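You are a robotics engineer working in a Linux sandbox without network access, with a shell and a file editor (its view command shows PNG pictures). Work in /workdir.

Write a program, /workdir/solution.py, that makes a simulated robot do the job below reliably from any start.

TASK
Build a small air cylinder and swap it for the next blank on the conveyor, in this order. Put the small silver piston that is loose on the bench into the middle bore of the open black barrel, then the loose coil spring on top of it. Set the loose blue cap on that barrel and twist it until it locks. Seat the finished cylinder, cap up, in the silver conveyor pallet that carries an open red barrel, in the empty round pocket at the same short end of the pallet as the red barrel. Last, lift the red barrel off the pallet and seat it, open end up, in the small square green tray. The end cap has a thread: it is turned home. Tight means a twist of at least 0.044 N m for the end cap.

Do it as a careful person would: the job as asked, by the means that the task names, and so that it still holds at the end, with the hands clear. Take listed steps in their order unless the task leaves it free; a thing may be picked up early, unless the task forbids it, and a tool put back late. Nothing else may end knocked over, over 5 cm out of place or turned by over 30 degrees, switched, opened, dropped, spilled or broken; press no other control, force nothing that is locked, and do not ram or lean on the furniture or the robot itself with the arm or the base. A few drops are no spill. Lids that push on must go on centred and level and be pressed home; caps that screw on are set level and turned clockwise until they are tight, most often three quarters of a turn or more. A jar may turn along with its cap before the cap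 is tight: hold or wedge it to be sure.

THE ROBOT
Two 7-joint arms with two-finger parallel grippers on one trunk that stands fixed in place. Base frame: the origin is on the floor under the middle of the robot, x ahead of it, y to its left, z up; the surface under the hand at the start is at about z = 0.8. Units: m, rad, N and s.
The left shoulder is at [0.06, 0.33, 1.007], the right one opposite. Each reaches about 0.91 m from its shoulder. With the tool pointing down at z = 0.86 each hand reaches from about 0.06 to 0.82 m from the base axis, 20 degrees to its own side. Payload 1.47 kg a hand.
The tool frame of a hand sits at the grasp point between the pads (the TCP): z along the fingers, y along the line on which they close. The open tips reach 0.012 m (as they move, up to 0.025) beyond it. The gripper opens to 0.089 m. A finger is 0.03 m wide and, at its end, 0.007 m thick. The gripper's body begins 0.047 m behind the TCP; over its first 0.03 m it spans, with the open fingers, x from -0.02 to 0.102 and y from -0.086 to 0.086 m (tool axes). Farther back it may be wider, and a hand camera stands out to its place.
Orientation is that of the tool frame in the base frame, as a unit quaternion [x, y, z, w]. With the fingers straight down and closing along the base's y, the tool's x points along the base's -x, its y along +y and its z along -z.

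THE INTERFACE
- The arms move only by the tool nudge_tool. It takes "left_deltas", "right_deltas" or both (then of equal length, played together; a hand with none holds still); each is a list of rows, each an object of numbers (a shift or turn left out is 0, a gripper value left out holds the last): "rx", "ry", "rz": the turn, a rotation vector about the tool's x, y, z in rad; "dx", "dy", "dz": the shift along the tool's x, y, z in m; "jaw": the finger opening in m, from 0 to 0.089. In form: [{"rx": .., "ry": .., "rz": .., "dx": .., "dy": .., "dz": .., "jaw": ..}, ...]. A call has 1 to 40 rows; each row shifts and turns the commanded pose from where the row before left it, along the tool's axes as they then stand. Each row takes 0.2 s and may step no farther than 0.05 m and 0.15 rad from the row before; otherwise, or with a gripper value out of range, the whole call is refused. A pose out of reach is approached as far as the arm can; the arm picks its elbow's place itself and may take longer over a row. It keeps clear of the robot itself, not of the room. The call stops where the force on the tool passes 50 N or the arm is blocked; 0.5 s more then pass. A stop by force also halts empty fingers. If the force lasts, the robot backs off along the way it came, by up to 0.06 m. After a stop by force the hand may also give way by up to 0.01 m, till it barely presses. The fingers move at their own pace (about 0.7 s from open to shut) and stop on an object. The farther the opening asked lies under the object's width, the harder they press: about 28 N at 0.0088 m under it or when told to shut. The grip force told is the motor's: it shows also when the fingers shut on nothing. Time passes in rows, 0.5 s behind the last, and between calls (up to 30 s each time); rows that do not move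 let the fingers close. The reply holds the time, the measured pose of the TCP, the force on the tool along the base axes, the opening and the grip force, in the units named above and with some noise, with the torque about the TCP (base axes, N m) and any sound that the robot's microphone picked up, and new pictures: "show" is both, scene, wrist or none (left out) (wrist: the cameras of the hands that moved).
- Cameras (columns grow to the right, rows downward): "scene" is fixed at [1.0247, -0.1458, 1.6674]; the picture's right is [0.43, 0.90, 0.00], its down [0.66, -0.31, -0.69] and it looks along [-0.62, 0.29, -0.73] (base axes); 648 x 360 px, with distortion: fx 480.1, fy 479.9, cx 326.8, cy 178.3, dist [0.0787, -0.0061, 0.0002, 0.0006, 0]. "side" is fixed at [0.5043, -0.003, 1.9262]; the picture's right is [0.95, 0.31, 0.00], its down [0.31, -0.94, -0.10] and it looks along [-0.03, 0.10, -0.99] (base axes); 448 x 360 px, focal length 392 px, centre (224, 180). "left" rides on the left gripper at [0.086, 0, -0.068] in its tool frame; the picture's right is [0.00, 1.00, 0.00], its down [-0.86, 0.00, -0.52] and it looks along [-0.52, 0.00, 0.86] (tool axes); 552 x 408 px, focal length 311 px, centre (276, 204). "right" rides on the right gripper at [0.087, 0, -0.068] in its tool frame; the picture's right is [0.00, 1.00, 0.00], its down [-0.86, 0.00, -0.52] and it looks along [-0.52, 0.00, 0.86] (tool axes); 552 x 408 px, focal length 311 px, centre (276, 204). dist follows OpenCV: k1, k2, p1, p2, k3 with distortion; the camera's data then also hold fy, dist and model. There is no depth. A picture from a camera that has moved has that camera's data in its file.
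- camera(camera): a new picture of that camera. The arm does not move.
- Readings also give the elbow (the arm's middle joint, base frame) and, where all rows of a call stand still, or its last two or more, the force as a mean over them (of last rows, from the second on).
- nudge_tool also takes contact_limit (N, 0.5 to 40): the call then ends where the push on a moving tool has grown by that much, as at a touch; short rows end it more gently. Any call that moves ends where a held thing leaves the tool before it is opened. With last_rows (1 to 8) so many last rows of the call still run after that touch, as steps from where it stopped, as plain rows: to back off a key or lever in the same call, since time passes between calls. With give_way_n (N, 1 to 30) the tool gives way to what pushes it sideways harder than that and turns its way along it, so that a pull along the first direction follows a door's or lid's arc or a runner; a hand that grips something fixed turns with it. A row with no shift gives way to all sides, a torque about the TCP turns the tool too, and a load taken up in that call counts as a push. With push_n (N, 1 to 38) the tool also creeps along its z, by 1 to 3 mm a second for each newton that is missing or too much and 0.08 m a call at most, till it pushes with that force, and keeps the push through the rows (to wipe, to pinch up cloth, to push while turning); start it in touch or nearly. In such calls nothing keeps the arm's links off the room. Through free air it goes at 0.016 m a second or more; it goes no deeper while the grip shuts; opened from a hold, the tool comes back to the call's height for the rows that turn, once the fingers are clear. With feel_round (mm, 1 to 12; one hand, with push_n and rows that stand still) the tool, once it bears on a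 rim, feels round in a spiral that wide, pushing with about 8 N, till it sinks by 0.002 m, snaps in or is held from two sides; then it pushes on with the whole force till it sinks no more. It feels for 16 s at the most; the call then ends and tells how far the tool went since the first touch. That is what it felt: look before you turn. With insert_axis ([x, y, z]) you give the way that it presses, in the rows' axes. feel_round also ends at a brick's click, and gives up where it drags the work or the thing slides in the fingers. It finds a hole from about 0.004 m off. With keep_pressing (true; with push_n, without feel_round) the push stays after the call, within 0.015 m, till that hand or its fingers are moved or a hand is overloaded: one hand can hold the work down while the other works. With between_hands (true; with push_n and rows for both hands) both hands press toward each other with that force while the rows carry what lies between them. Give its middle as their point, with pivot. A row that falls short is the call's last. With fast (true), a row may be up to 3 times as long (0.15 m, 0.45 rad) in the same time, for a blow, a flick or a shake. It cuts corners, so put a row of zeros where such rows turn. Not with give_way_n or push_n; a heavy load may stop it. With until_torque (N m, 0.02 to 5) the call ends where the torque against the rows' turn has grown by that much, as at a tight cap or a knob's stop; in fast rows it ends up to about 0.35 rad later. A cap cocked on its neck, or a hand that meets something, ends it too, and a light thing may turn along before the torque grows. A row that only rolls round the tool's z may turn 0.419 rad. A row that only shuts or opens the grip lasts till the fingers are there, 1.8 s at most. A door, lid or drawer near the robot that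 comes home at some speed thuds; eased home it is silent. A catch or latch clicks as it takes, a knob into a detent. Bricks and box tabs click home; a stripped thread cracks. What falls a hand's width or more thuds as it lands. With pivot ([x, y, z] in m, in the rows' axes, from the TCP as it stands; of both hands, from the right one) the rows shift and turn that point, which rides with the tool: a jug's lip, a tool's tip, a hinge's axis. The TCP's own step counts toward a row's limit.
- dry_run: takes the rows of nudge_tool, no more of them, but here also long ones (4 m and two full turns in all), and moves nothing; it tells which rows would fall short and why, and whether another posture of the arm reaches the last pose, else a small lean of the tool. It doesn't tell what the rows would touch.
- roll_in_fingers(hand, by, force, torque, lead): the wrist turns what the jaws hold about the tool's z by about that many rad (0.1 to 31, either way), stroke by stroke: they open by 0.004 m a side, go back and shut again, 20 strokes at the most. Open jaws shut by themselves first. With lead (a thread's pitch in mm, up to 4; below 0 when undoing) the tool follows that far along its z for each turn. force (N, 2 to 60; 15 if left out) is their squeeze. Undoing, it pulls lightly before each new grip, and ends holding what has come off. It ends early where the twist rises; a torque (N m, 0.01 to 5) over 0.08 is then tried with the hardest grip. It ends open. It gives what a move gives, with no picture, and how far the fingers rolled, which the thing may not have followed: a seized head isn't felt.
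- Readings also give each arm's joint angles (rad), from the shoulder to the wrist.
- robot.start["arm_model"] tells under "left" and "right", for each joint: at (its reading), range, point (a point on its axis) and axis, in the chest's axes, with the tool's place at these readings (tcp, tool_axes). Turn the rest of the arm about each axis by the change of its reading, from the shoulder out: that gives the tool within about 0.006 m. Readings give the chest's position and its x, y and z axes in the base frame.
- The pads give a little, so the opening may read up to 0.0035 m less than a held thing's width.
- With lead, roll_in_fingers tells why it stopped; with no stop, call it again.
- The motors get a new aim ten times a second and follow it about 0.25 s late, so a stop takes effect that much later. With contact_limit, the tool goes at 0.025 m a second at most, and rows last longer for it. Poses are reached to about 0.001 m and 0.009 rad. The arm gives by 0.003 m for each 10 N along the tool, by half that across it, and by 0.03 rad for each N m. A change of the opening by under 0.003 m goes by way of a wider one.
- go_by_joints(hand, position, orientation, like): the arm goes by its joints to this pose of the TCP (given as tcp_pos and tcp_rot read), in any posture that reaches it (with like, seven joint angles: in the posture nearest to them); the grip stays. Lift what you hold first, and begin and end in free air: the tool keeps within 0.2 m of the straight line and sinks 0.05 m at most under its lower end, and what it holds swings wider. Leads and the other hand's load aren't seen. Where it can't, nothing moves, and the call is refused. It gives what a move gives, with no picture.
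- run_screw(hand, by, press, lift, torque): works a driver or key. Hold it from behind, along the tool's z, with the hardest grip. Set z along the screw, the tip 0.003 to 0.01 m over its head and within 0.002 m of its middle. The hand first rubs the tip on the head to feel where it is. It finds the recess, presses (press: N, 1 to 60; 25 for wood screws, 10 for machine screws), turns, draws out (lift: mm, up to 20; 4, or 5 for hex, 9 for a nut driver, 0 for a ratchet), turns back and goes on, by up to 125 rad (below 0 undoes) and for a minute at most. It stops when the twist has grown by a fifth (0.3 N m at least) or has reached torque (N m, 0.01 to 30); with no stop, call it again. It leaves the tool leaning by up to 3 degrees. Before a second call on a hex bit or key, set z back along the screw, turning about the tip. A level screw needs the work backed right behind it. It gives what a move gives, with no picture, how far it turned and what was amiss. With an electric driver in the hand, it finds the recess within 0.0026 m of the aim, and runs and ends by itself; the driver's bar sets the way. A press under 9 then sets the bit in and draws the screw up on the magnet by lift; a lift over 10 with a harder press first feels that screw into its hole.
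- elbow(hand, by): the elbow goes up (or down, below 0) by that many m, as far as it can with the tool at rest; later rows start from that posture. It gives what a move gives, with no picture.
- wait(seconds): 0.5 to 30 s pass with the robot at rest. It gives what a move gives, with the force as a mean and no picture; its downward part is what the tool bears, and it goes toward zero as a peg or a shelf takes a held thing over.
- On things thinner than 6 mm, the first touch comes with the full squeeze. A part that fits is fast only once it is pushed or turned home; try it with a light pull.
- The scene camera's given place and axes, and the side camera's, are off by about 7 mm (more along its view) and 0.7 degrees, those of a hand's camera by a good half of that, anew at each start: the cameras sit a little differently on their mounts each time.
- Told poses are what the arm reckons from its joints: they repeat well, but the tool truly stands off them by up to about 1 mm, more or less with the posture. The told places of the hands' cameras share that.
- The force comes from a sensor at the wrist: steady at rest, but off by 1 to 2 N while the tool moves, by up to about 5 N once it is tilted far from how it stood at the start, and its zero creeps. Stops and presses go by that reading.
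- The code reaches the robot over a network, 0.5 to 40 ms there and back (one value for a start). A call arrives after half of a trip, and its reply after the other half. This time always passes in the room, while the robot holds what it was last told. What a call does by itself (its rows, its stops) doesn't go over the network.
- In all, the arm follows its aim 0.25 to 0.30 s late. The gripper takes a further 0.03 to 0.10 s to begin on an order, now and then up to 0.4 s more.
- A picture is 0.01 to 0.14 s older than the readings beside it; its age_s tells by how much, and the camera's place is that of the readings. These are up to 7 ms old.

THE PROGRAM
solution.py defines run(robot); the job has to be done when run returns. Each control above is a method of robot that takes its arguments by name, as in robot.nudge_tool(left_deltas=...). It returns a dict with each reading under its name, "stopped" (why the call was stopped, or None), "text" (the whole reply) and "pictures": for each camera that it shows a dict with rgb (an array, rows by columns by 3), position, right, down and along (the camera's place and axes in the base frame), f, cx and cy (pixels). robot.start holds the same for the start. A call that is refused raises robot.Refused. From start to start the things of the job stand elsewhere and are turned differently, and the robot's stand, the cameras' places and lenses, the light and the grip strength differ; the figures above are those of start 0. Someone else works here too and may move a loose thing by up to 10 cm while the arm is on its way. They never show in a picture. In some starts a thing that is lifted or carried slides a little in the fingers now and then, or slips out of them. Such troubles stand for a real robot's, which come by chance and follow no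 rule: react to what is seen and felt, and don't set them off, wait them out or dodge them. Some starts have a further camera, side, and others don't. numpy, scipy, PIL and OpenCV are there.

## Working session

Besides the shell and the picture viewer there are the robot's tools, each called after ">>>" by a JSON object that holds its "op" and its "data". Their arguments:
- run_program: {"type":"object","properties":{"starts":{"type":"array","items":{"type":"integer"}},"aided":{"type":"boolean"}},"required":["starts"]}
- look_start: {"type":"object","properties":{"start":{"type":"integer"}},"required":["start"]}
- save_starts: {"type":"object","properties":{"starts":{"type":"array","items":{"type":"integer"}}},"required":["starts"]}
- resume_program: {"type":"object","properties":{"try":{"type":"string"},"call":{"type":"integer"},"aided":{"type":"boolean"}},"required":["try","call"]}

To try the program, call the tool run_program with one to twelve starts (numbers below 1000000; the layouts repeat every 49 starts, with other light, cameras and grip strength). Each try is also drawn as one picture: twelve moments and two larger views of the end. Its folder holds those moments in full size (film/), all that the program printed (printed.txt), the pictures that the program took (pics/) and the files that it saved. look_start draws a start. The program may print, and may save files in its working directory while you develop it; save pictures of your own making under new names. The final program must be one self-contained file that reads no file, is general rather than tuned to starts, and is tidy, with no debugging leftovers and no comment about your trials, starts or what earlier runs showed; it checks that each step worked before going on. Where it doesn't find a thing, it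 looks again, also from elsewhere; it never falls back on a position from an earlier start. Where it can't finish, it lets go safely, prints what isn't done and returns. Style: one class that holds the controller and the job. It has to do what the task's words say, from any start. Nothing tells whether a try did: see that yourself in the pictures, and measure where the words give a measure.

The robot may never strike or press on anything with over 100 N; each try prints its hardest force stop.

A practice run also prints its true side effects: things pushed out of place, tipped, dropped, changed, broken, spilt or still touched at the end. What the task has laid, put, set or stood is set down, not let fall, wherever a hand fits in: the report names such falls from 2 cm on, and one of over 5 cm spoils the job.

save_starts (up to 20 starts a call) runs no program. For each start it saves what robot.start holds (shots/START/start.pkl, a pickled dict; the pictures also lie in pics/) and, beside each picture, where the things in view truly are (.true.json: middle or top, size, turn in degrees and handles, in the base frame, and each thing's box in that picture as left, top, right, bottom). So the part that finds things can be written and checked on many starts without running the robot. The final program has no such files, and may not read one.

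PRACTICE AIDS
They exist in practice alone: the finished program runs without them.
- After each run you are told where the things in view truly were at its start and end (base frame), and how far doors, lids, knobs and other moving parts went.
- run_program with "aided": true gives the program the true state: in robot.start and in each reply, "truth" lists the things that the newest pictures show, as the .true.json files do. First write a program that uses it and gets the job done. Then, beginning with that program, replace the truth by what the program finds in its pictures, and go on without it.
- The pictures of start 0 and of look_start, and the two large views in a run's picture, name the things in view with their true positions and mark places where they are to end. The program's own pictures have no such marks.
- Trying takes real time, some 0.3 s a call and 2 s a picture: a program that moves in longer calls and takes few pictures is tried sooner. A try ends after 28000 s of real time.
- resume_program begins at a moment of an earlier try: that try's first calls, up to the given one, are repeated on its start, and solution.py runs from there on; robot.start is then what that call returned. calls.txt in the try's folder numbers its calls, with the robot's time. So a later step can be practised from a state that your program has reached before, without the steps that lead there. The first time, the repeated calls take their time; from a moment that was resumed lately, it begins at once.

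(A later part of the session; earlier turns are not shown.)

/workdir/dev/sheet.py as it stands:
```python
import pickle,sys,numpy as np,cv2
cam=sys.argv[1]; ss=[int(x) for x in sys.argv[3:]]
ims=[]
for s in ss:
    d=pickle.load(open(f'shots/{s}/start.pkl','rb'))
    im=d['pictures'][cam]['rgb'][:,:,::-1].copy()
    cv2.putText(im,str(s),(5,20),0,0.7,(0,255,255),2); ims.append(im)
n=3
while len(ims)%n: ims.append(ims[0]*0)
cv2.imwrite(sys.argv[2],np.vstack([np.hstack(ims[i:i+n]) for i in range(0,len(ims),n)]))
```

View /workdir/pics/a.png

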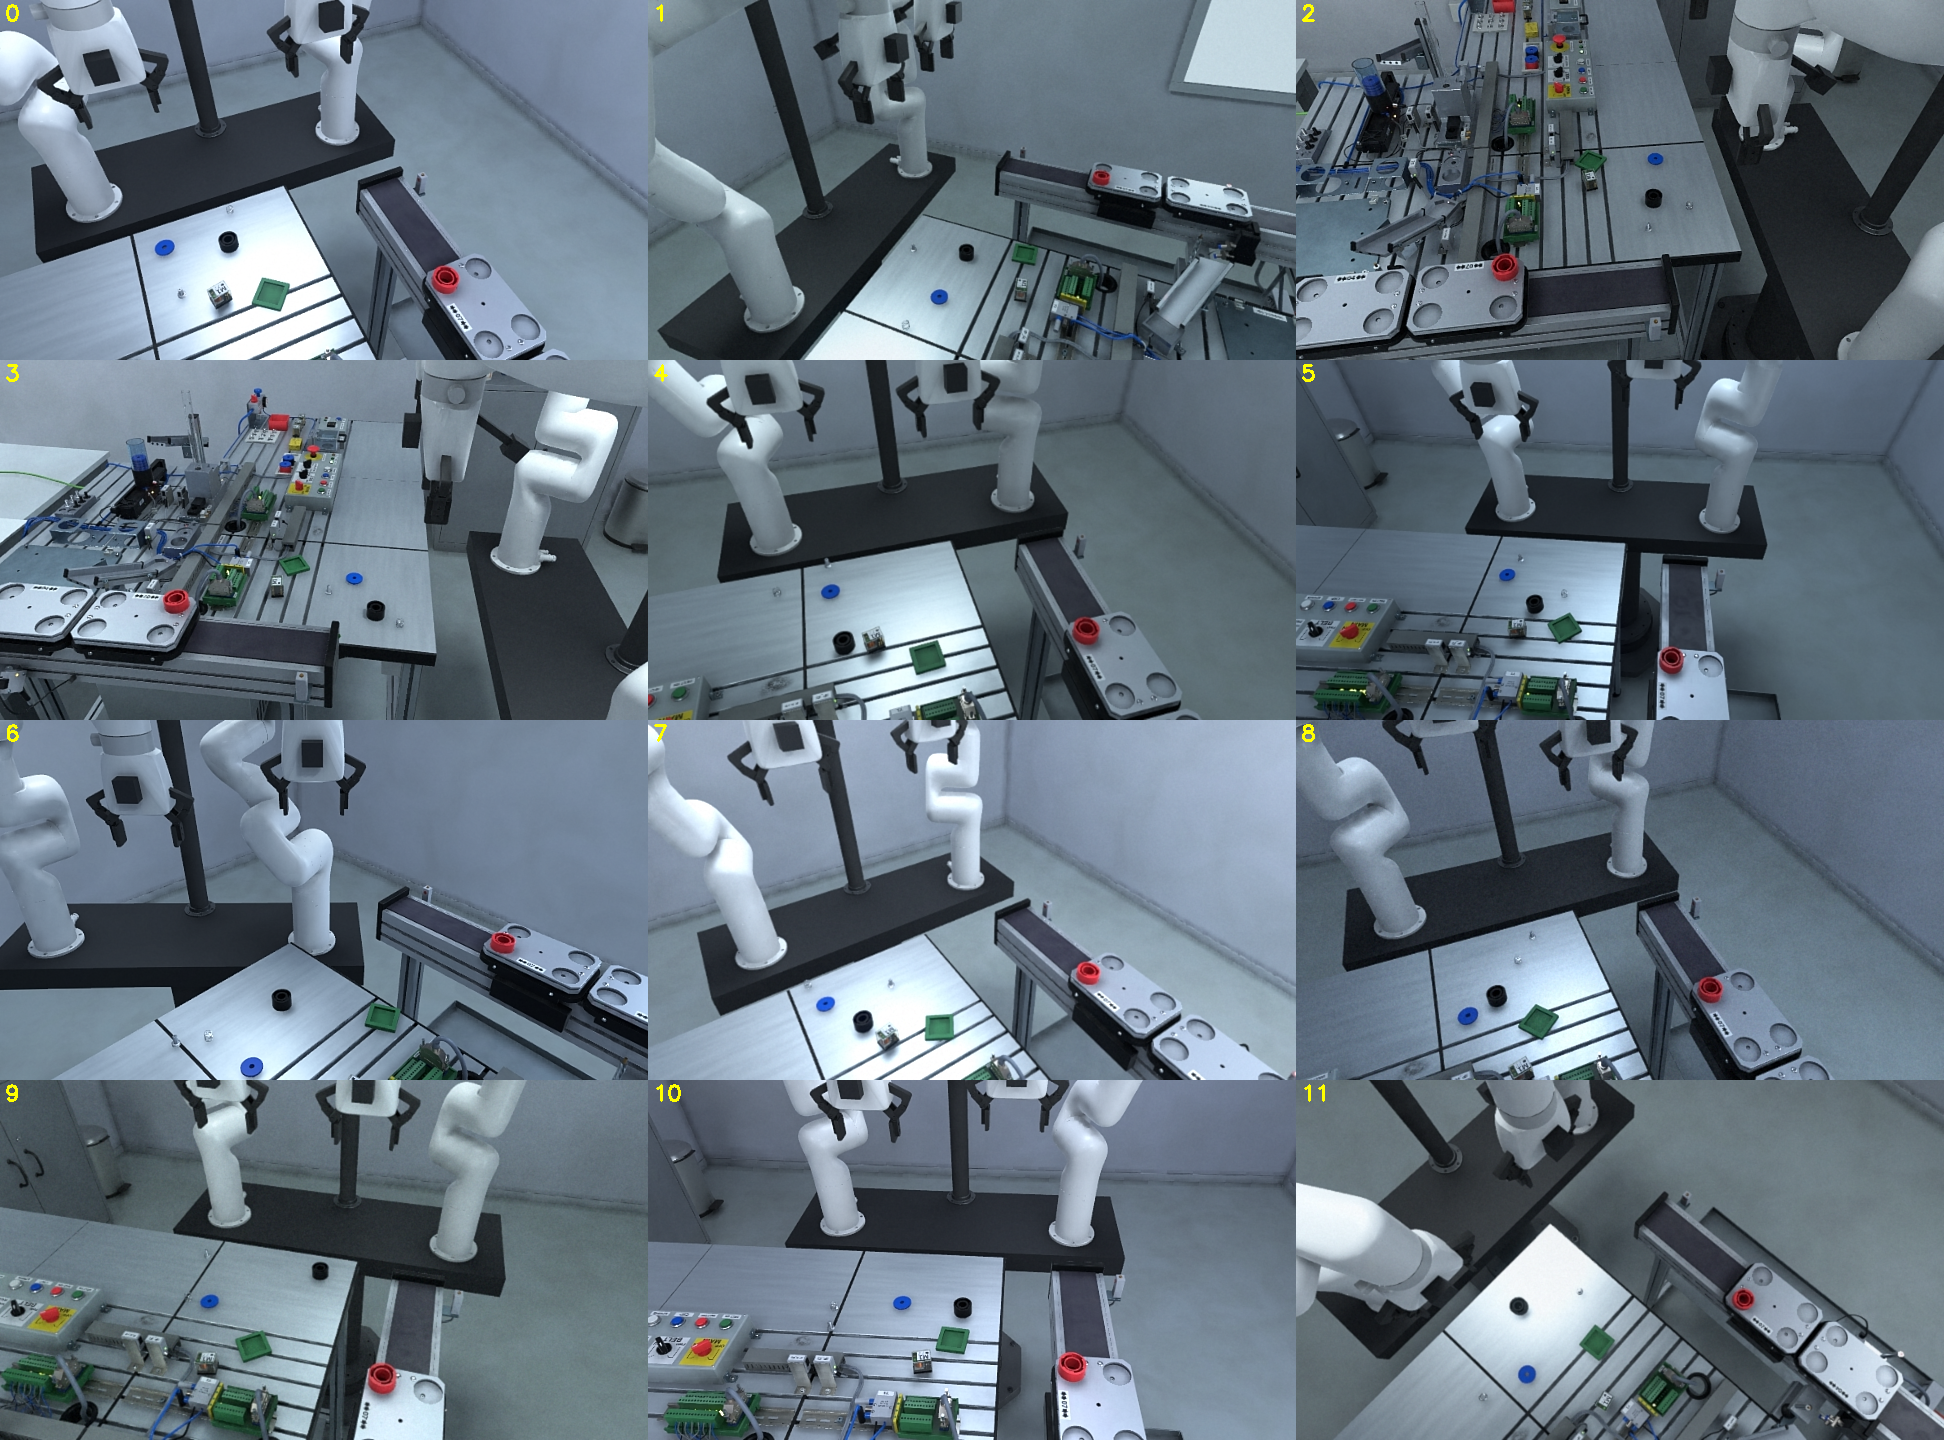

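```bash
cd /workdir; python3 dev/sheet.py right pics/a.png 1 2 3 4 6 16 20 35 45
```

```text
(no output)
```

View /workdir/pics/a.png

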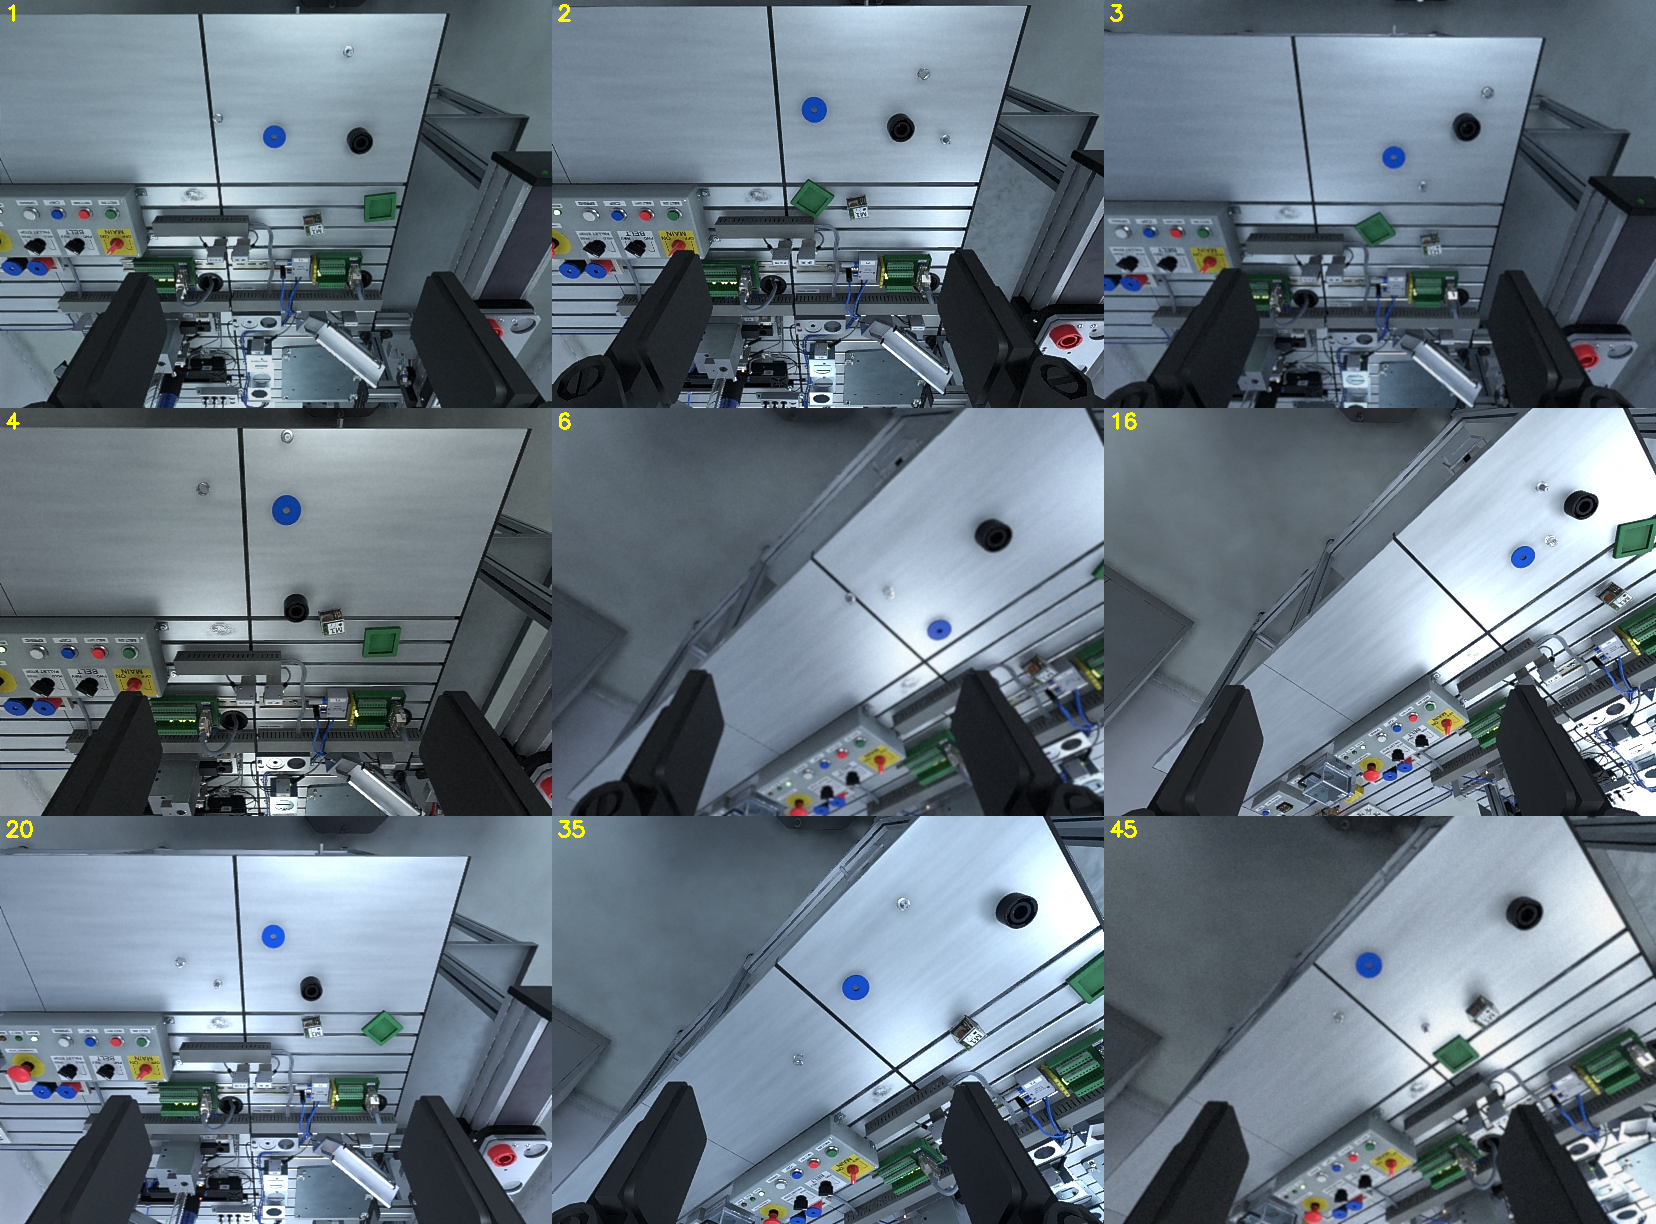

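```bash
cd /workdir; cat > dev/base.py <<'E'
import numpy as np, cv2, pickle
from scipy.spatial.transform import Rotation as Rot

def down(heading, tilt=0.0):
    """heading: where the camera looks (-tool x); tilt>0 leans the fingers toward the camera's side (camera looks more downward)"""
    return (Rot.from_euler('z', heading) * Rot.from_euler('y', tilt)).as_matrix() @ np.diag([-1., 1., -1.])

class Base:
    def __init__(s, robot):
        s.robot = robot; s.r = robot.start; s.log = []
        s.truth = {}
        s.note(robot.start)
    def note(s, r):
        if 'left_tcp_pos' in r or 'right_tcp_pos' in r:
            s.r = {**s.r, **r}
        for t in r.get('truth', []) or []:
            s.truth[(t['name'], 'top' in t)] = t
        return r
    def pose(s, h):
        return np.array(s.r[h+'_tcp_pos']), Rot.from_quat(s.r[h+'_tcp_rot']).as_matrix()
    def rows(s, p0, R0, p1, R1, step=0.04, turn=0.14, jaw=None):
        rv = Rot.from_matrix(R0.T @ R1).as_rotvec()
        n = max(1, int(np.ceil(max(np.linalg.norm(p1-p0)/step, np.linalg.norm(rv)/turn))))
        out = []
        for i in range(n):
            R = R0 @ Rot.from_rotvec(rv*i/n).as_matrix()
            d = R.T @ (p1-p0)/n
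            row = dict(zip(('dx','dy','dz','rx','ry','rz'), map(float, (*d, *(rv/n)))))
            if jaw is not None: row['jaw'] = jaw
            out.append(row)
        return out
    def nudge(s, h, rows, **kw):
        return s.note(s.robot.nudge_tool(**{h+'_deltas': rows}, **kw))
    def move(s, h, p, R=None, step=0.04, jaw=None, hold=0, **kw):
        p0, R0 = s.pose(h)
        R = R0 if R is None else R
        rows = s.rows(p0, R0, np.array(p, float), R, step, jaw=jaw) + [{'dx': 0.0}]*hold
        for i in range(0, len(rows), 40):
            r = s.nudge(h, rows[i:i+40], **kw)
            if r['stopped']: print('stopped', r['stopped']); break
        p1, R1 = s.pose(h)
        print(h, 'move', np.round(p,4), 'err mm', np.round((p1-p)*1000,1), 'rot', np.round(Rot.from_matrix(R1@R.T).as_rotvec(),4), 'F', s.r[h+'_ft_force'], 'q', s.r[h+'_joint angles'])
        return r
    def look(s, h, tag=''):
        r = s.note(s.robot.camera(camera=h))
        pic = r['pictures'][h]
        s.log.append(dict(tag=tag, hand=h, pic=pic, r={k: v for k, v in s.r.items() if k not in ('pictures','arm_model')}, truth=dict(s.truth)))
        return pic
    def T(s, name, top=False):
        t = s.truth[(name, top)]
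        return np.array(t.get('centre', t.get('top')))
    def save(s, name='log.pkl'):
        pickle.dump(s.log, open(name, 'wb'))
E
cat > dev/e1.py <<'E'
def run(robot):
    b = Base(robot)
    print(robot.start['truth'])
    h='right'
    try:
        r = robot.camera(camera='right'); print(r['text']); print(r.keys())
        for name in ['small piston','coil spring','end cap','narrow-bore barrel']:
            c = b.T(name)
            b.move(h, [c[0], c[1], 0.92], down(0))
            b.move(h, [c[0], c[1], 0.87], down(0)); b.look(h, name)
            b.move(h, [c[0], c[1], 0.845], down(0)); b.look(h, name)
            b.move(h, [c[0], c[1], 0.88], down(0))
            b.move(h, [c[0]+0.035, c[1], 0.85], down(0, 0.54)); b.look(h, name)
            r = b.move(h, [c[0], c[1], 0.92], down(0))
        print(r['text'])
        b.move(h, [0.35,-0.3,1.1], down(0))
        h='left'
        b.move(h, [0.45,0.25,1.15], down(1.5))
        b.move(h, [0.5,0.25,1.15], down(3.0, 0.54))
        c = b.T('wide-bore barrel')
        b.move(h, [c[0]-0.02, c[1]+0.03, 1.1], down(3.0, 0.54)); b.look(h,'pallet')
        b.move(h, [c[0]-0.02, c[1], 1.03], down(3.0, 0.54)); b.look(h,'red')
        b.move(h, [c[0]-0.02, c[1]+0.066, 1.02], down(3.0, 0.54)); b.look(h,'pocket')
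        b.move(h, [0.5,0.1,1.1], down(2.6, 0.54))
        c = b.T('green sample tray')
        b.move(h, [c[0], c[1], 1.0], down(2.5, 0.54)); b.look(h,'tray')
        b.move(h, [c[0], c[1], 0.88], down(2.5, 0.54)); b.look(h,'tray')
    finally:
        b.save()
E
cat dev/base.py dev/e1.py > solution.py
```

```text
(no output)
```

>>> {"op": "run_program", "data": {"starts": [0], "aided": true}}

```text
start 0: the program ran to its end; ended at 48 s after 51 calls; force stops 0; side effects: module tipped; module was pushed out of place; picture: runs/004_start0/film.png
truly, at the start (base frame, m): small piston middle [0.444, -0.192, 0.811], turned 26.0 degrees; barrel black top [0.367, -0.074, 0.802], turned -153.0 degrees; coil spring middle [0.277, -0.046, 0.808], turned -3.0 degrees; narrow-bore barrel middle [0.367, -0.074, 0.812], turned -116.0 degrees; pallet 07 front left pocket top [0.711, 0.274, 0.965], turned -90.0 degrees; wide-bore barrel middle [0.711, 0.208, 0.977], turned -80.0 degrees; green sample tray top [0.518, -0.033, 0.804], turned 141.0 degrees; end cap middle [0.319, -0.2, 0.804], turned -90.0 degrees; relay module middle [0.489, -0.125, 0.821], turned -78.0 degrees; green sample tray middle [0.518, -0.033, 0.805], turned 141.0 degrees
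truly, at the end (base frame, m): small piston middle [0.444, -0.192, 0.811], turned 26.0 degrees; barrel black top [0.367, -0.074, 0.802], turned -153.0 degrees; coil spring middle [0.277, -0.046, 0.808], turned -3.0 degrees; narrow-bore barrel middle [0.367, -0.074, 0.812], turned -116.0 degrees; pallet 07 front left pocket top [0.711, 0.274, 0.965], turned -90.0 degrees; wide-bore barrel middle [0.711, 0.208, 0.977], turned -80.0 degrees; green sample tray top [0.518, -0.033, 0.804], turned 141.0 degrees; green sample tray middle [0.518, -0.033, 0.805], turned 141.0 degrees; relay module middle [0.52, -0.12, 0.814], turned -79.0 degrees; left data plug middle [0.714, 0.011, 0.856], turned -90.0 degrees; end cap middle [0.319, -0.2, 0.804], turned -90.0 degrees; left data cable middle [0.76, 0.008, 0.651]; belt start button middle [0.555, -0.445, 0.854], slid to -0.0 (shut 0.0, open 0.003); right data plug front screw middle [0.703, -0.345, 0.864], turned to 0.0 degrees (shut 0.0, open 720.0); workpiece pallet middle [0.766, 0.241, 0.951], turned -90.0 degrees; right data plug middle [0.727, -0.345, 0.856], turned -90.0 degrees
truly, parts that move: belt start button slides from 0 (shut) to 3 (open) mm: -0 at the start, -0 to -0 on the way, -0 at the end; right data plug front screw turns from 0 (shut) to 720 (open) degrees: 0 at the start, 0 to 0 on the way, 0 at the end; main switch turns from 0 (shut) to 90 (open) degrees: 90 at the start, 90 to 90 on the way, 90 at the end; left data plug front screw turns from 0 (shut) to 720 (open) degrees: 0 at the start, 0 to 0 on the way, 0 at the end; belt stop button slides from 0 (shut) to 3 (open) mm: -0 at the start, -0 to -0 on the way, -0 at the end; circuit breaker turns from 0 (shut) to 50 (open) degrees: 50 at the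 start, 50 to 50 on the way, 50 at the end; breaker box door turns from 0 (shut) to 100 (open) degrees: 0 at the start, 0 to 0 on the way, 0 at the end; left clamp knob turns from 0 (shut) to 180 (open) degrees: 0 at the start, 0 to 0 on the way, 0 at the end
15, -2.416]
right move [ 0.402 -0.074  0.85 ] err mm [-0.4 -0.1 -0.4] rot [0.     0.0004 0.    ] F [0.2, 0.1, 0.1] q [0.81, 0.396, -0.339, 1.894, 0.367, 1.389, -2.84]
right move [ 0.367 -0.074  0.92 ] err mm [-0.1 -0.2  0.1] rot [0.002 0.    0.   ] F [-0.1, -0.1, -0.4] q [0.97, -0.183, -0.269, 2.374, -0.058, 0.944, -2.402]
time_s: 31.0
left_tcp_pos: [0.3639, 0.1448, 1.2007]
left_tcp_rot: [0.0, 1.0, 0.0, -0.001]
left_ft_force: [0.0, 0.1, 0.1]
left_moment: [-0.02, -0.01, 0.01]
left_opening: 0.0888
left_grasp_force: 0.0
left_joint angles: [1.222, -0.368, -0.483, 1.672, -0.171, 1.794, -2.414]
left_elbow: [0.062, 0.396, 1.297]
right_tcp_pos: [0.3669, -0.0742, 0.9201]
right_tcp_rot: [0.0, 1.0, 0.001, 0.0]
right_ft_force: [-0.1, -0.1, -0.4]
right_moment: [0.02, -0.02, 0.0]
right_opening: 0.0888
right_grasp_force: 0.0
right_joint angles: [0.97, -0.183, -0.269, 2.374, -0.058, 0.944, -2.402]
right_elbow: [0.0689, -0.3409, 1.3041]
right joints allow a turn about the tool's z of: [5.585, -0.698]
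chest position: [0.0003, -0.0, 1.007]
chest axes: [[1.0, 0.0, 0.0], [0.0, 1.0, 0.0], [0.0, 0.0, 1.0]]
right move [ 0.35 -0.3   1.1 ] err mm [0.7 0.9 1.1] rot [ 0.     0.    -0.002] F [0.2, -0.1, -0.4] q [0.78, -0.712, -0.431, 2.196, -0.276, 1.609, -2.707]
left move [0.45 0.25 1.15] err mm [ 0.2 -0.2  0. ] rot [-0.0027  0.0029 -0.0014] F [0.0, -0.3, -0.3] q [0.838, -0.274, -0.52, 1.754, -0.131, 1.628, -1.316]
left move [0.5  0.25 1.15] err mm [-0.2  0.5  0.1] rot [-0.0023  0.0001 -0.0003] F [0.2, 0.3, -0.2] q [0.468, -0.515, -0.213, 2.194, -0.202, 0.922, 0.192]
left move [0.691 0.238 1.1  ] err mm [ 0.1  0.4 -0.4] rot [ 0.0042  0.0021 -0.0005] F [0.5, 1.0, 0.2] q [0.457, 0.155, -0.337, 1.691, 0.073, 0.764, -0.045]
left move [0.691 0.208 1.03 ] err mm [ 0.1 -0.8  0.4] rot [ 0.0018 -0.0041 -0.0011] F [0.2, 0.4, -0.2] q [0.487, 0.206, -0.309, 1.831, 0.054, 0.572, 0.019]
left move [0.691 0.274 1.02 ] err mm [-0.8 -0.6  1.1] rot [-0.0037  0.0002 -0.0028] F [-0.1, -0.2, 0.0] q [0.375, 0.182, -0.309, 1.887, 0.171, 0.546, -0.178]
left move [0.5 0.1 1.1] err mm [ 1.1 -0.6 -1.2] rot [0.0027 0.0015 0.0022] F [0.3, 0.4, -0.3] q [0.63, -0.328, -0.141, 2.203, -0.028, 0.728, -0.042]
left move [ 0.518 -0.033  1.   ] err mm [ 0.8 -0.6  1.4] rot [-0.0015 -0.0037  0.0016] F [0.1, 0.7, 0.1] q [0.7, 0.042, -0.028, 2.114, -0.042, 0.445, 0.066]
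left move [ 0.518 -0.033  0.88 ] err mm [-0.3  0.6 -1.1] rot [ 0.0022 -0.0003  0.0006] F [0.1, 0.1, 0.1] q [0.696, 0.25, -0.031, 2.244, -0.073, 0.108, 0.096]
```

```bash
cd /workdir; ls runs/004_start0 runs/004_start0/pics | head -60; head -c 5000 runs/004_start0/printed.txt | tail -c 3800; cat > dev/logsheet.py <<'E'
import pickle,sys,numpy as np,cv2
L=pickle.load(open(sys.argv[1],'rb'))
idx=[int(x) for x in sys.argv[2:]] or range(len(L))
ims=[]
for i in idx:
    im=L[i]['pic']['rgb'][:,:,::-1].copy()
    cv2.putText(im,f"{i} {L[i]['tag']}",(5,20),0,0.6,(0,255,255),2); ims.append(im)
n=3
while len(ims)%n: ims.append(ims[0]*0)
cv2.imwrite('pics/a.png',np.vstack([np.hstack(ims[i:i+n]) for i in range(0,len(ims),n)]))
E
find . -name log.pkl; python3 dev/logsheet.py runs/004_start0/log.pkl 0 1 2 3 4 5 6 7 8 9 10 11
```

```text
runs/004_start0:
calls.txt
film
film.png
log.pkl
pics
printed.txt
solution.py

runs/004_start0/pics:
000_left.json
000_left.png
000_right.json
000_right.png
000_scene.json
000_scene.png
000_side.json
000_side.png
001_right.json
001_right.png
004_right.json
004_right.png
006_right.json
006_right.png
010_right.json
010_right.png
015_right.json
015_right.png
017_right.json
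017_right.png
020_right.json
020_right.png
025_right.json
025_right.png
027_right.json
027_right.png
030_right.json
030_right.png
035_right.json
035_right.png
037_right.json
037_right.png
041_right.json
041_right.png
049_left.json
049_left.png
051_left.json
051_left.png
053_left.json
053_left.png
057_left.json
057_left.png
059_left.json
059_left.png
re': [0.518, -0.033, 0.805], 'size': [0.06, 0.06, 0.01], 'yaw': 141.0, 'tilt': 0, 'foot_top_z': [0.8, 0.81]}]
taken
dict_keys(['stopped', 'text', 'taken', 'truth', 'pictures'])
right move [ 0.444 -0.192  0.92 ] err mm [-0.3 -0.8  0.1] rot [-0.002  0.002  0.   ] F [0.0, -0.1, 0.1] q [1.194, -0.218, -0.82, 2.34, -0.197, 0.963, -2.642]
right move [ 0.444 -0.192  0.87 ] err mm [0.9 0.2 0.3] rot [-0.002  0.002  0.   ] F [-0.2, 0.1, 0.2] q [1.211, -0.091, -0.86, 2.407, -0.099, 0.798, -2.719]
right move [ 0.444 -0.192  0.845] err mm [-0.4  0.2 -0.4] rot [ 0.006 -0.002  0.   ] F [-0.1, -0.4, 0.1] q [1.211, -0.017, -0.867, 2.443, -0.014, 0.705, -2.787]
right move [ 0.444 -0.192  0.88 ] err mm [-0.1  1.   0.3] rot [-0.002  0.     0.   ] F [-0.2, -0.1, -0.1] q [1.196, -0.12, -0.84, 2.398, -0.124, 0.827, -2.7]
right move [ 0.479 -0.192  0.85 ] err mm [ 0.3  0.5 -0.1] rot [-0.0005  0.0004 -0.0019] F [0.3, 0.3, 0.4] q [0.567, 0.494, -0.375, 1.749, 0.272, 1.478, -3.054]
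right move [ 0.444 -0.192  0.92 ] err mm [-0.7 -0.5 -0.7] rot [-0.002  0.     0.004] F [-0.1, -0.3, -0.3] q [0.714, -0.159, -0.36, 2.347, -0.07, 0.944, -2.745]
right move [ 0.277 -0.046  0.92 ] err mm [0.3 0.6 0.6] rot [ 0.004 -0.002 -0.002] F [0.0, -0.1, -0.1] q [0.92, -0.323, -0.002, 2.51, 0.0, 0.951, -2.222]
right move [ 0.277 -0.046  0.87 ] err mm [ 0.1 -0.2  0.4] rot [ 0.     0.    -0.004] F [0.0, 0.1, 0.0] q [0.918, -0.232, 0.0, 2.587, 0.0, 0.785, -2.222]
right move [ 0.277 -0.046  0.845] err mm [ 0.6 -0.1 -0.3] rot [0.    0.    0.006] F [-0.2, 0.2, -0.1] q [0.916, -0.168, 0.0, 2.615, 0.002, 0.696, -2.231]
right move [ 0.277 -0.046  0.88 ] err mm [ 0.  -0.8 -0.2] rot [ 0.002 -0.002 -0.004] F [0.1, -0.1, -0.2] q [0.915, -0.253, 0.003, 2.576, 0.002, 0.817, -2.222]
right move [ 0.312 -0.046  0.85 ] err mm [-0.3  0.8 -0.6] rot [ 0.0039  0.0004 -0.0011] F [0.1, 0.7, 0.5] q [0.817, 0.202, -0.161, 2.155, 0.372, 1.255, -2.693]
right move [ 0.277 -0.046  0.92 ] err mm [0.1 0.3 0.5] rot [-0.006 -0.004  0.002] F [0.0, 0.1, 0.0] q [0.965, -0.319, -0.04, 2.505, -0.024, 0.958, -2.203]
right move [ 0.319 -0.2    0.92 ] err mm [-0.7 -0.6 -0.2] rot [-0.002  0.004  0.004] F [0.0, 0.4, -0.3] q [0.763, -0.609, -0.283, 2.704, -0.185, 1.04, -2.52]
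right move [ 0.319 -0.2    0.87 ] err mm [ 0.4  0.3 -0.2] rot [ 0.     0.006 -0.006] F [-0.1, 0.0, -0.2] q [0.763, -0.506, -0.314, 2.793, -0.197, 0.848, -2.519]
right move [ 0.319 -0.2    0.845] err mm [0.1 0.6 0.8] rot [-0.002 -0.004  0.004] F [0.1, -0.1, -0.3] q [0.764, -0.443, -0.325, 2.831, -0.209, 0.742, -2.52]
right move [ 0.319 -0.2    0.88 ] err mm [ 0.3 -0.7 -0.8] rot [ 0.002 -0.002 -0.002] F [-0.4, -0.2, -0.4] q [0.759, -0.538, -0.307, 2.784, -0.201, 0.88, -2.519]
right move [ 0.354 -0.2    0.85 ] err mm [0.2 0.1 0.2] rot [0.0025 0.0029 0.0014] F [-0.1, 0.1, 0.5] q [0.827, 0.119, -0.531, 2.271, 0.215, 1.302, -2.974]
right move [ 0.319 -0.2    0.92 ] err mm [-0.7 -0.2 -0.3] rot [ 0.002 -0.006 -0.002] F [-0.2, -0.3, -0.4] q [0.785, -0.621, -0.304, 2.71, -0.204, 1.035, -2.498]
right move [ 0.367 -0.074  0.92 ] err mm [-0.1  0.3 -0.4] rot [-0.004  0.    -0.002] F [-0.1, -0.1, 0.1] q [0.932, -0.176, -0.227, 2.368, -0.051, 0.948, -2.403]
right move [ 0.367 -0.074  0.87 ] err mm [0.6 0.  0.7] rot [-0.004  0.    -0.002] F [-0.3, -0.2, 0.0] q [0.927, -0.089, -0.23, 2.438, -0.031, 0.794, -2.421]
right move [ 0.367 -0.074  0.845] err mm [-0.7  0.3 -1.1] rot [0.004 0.008 0.008] F [-0.2, -0.2, -0.1] q [0.925, -0.031, -0.232, 2.466, 0.002, 0.709, -2.457]
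right move [ 0.367 -0.074  0.88 ] err mm [0.4 0.5 0.8] rot [ 0.004 -0.006 -0.004] F [0.3, 0.1, -0.3] q [0.918, -0.115, -0.222, 2.433, -0.037, 0.815, -2.416]
right move [ 0.402 -0.074  0.85 ] err mm [-0.4 -0.1 -0.4] rot [0.     0.0004 0.    ] F [0.2, 0.1, 0.1] q [0.81, 0.396, -0.339, 1.894, 0.367, 1.389, -2./runs/004_start0/log.pkl
```

View /workdir/pics/a.png

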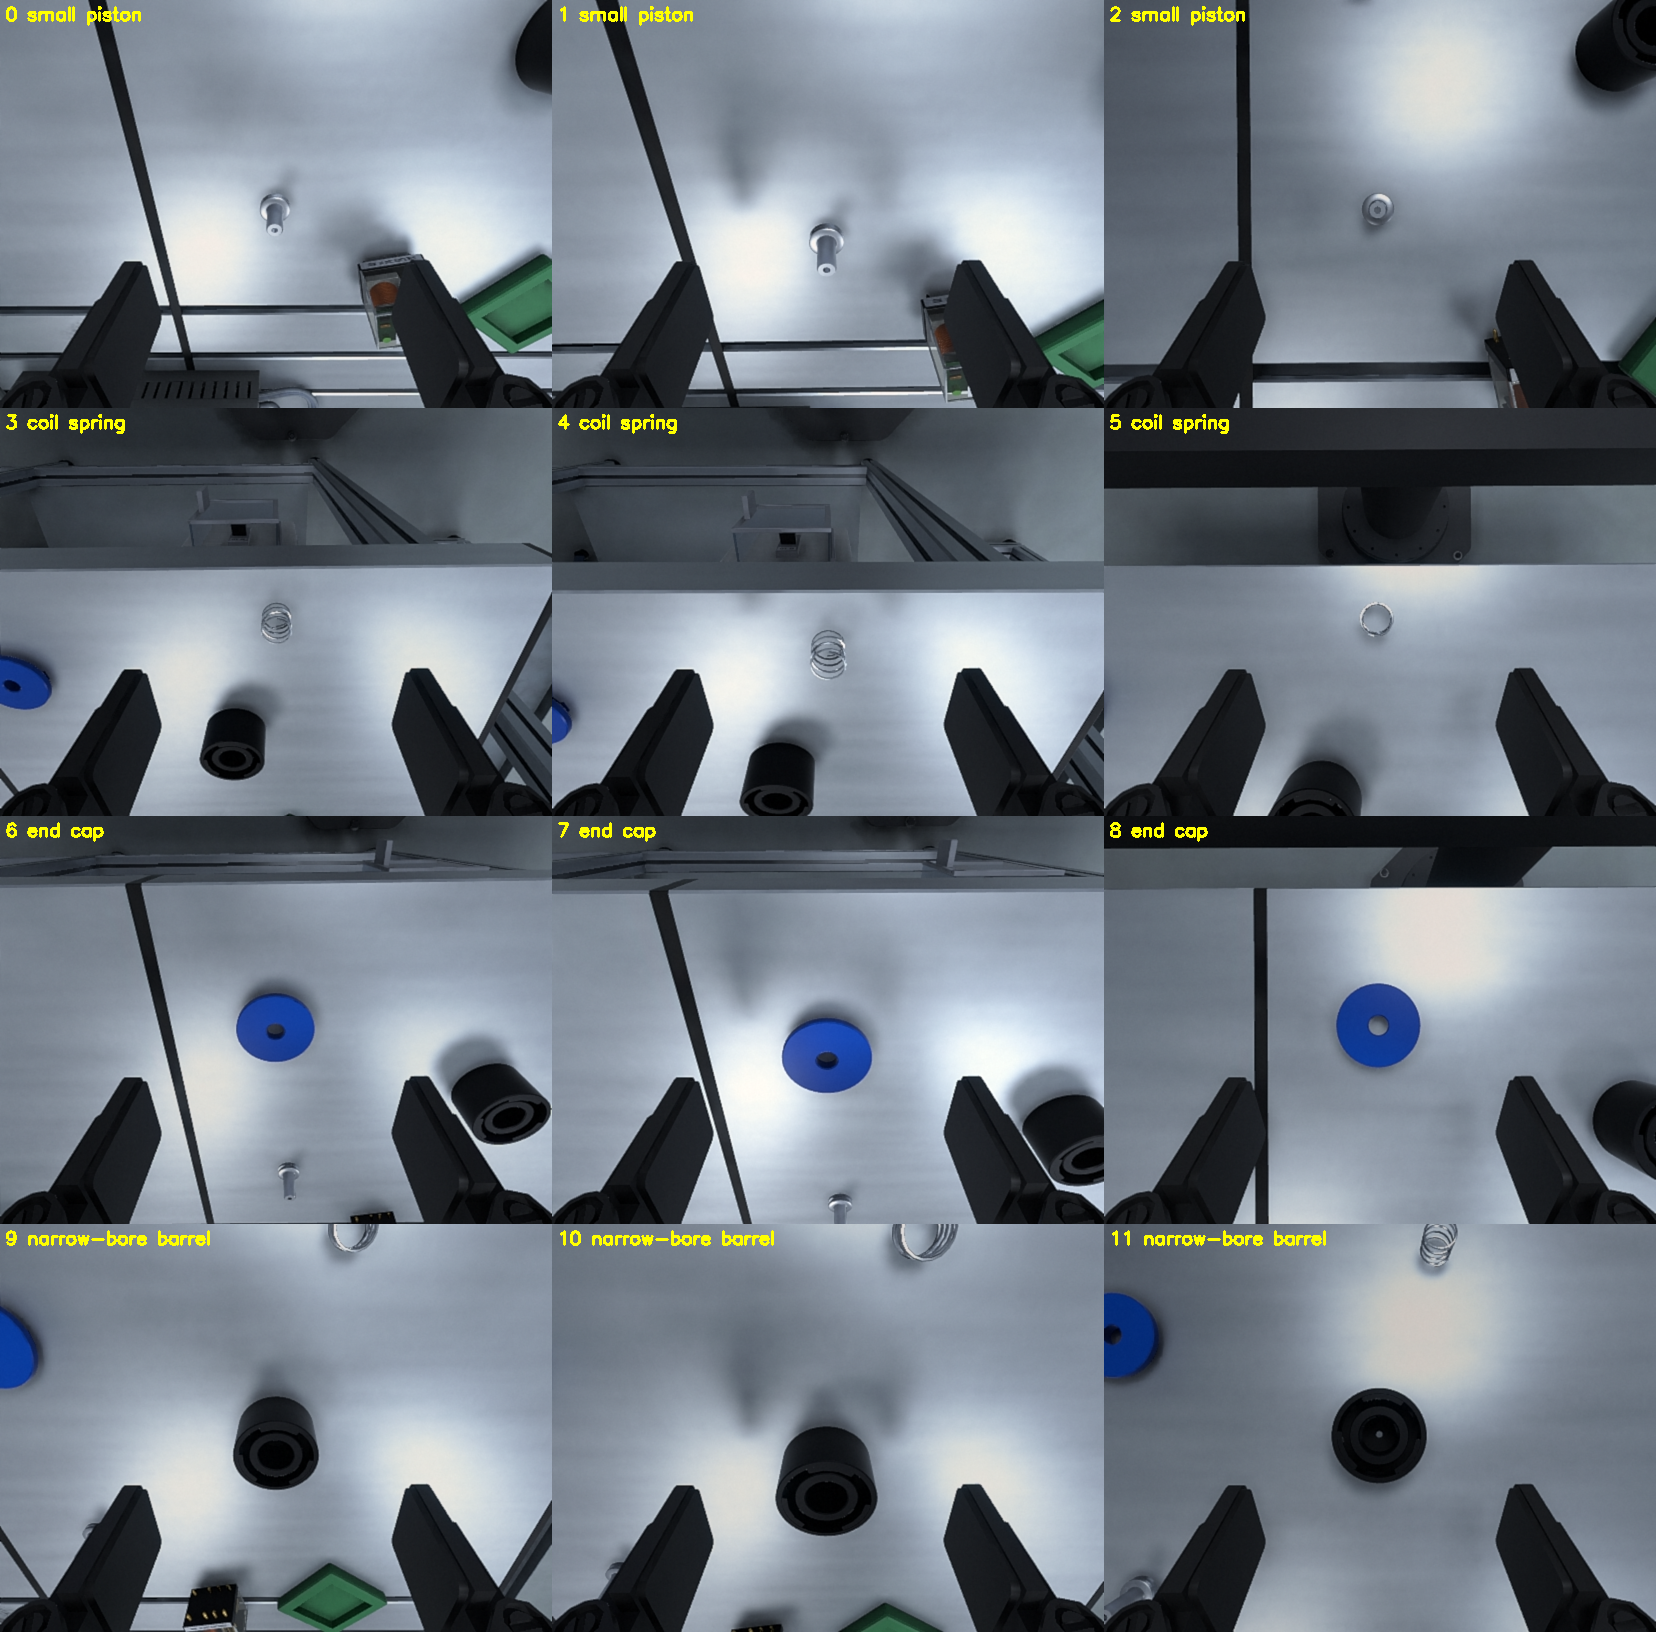

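```bash
cd /workdir; cat > dev/zoom.py <<'E'
import pickle,sys,numpy as np,cv2
L=pickle.load(open(sys.argv[1],'rb'))
ims=[]
for a in sys.argv[2:]:
    i,u,v,w,g=(a.split(',')+['1'])[:5]
    i,u,v,w=int(i),int(u),int(v),int(w)
    im=np.pad(L[i]['pic']['rgb'][:,:,::-1],((w,w),(w,w),(0,0)))[v:v+2*w,u:u+2*w]
    im=((im/255.)**float(g)*255).astype(np.uint8)
    im=cv2.resize(im,(400,400),interpolation=cv2.INTER_CUBIC)
    cv2.putText(im,f"{i}",(5,20),0,0.6,(0,255,255),2); ims.append(im)
n=4 if len(ims)>3 else len(ims)
while len(ims)%n: ims.append(ims[0]*0)
cv2.imwrite('pics/z.png',np.vstack([np.hstack(ims[i:i+n]) for i in range(0,len(ims),n)]))
E
python3 dev/zoom.py runs/004_start0/log.pkl 1,275,250,40 2,274,210,40 4,276,247,40 5,273,212,40 10,275,260,65,0.45 11,275,211,60,0.45 7,275,240,60,0.6 3,30,275,45,0.6;  python3 dev/logsheet.py runs/004_start0/log.pkl 12 13 14 15 16
```

```text
(no output)
```

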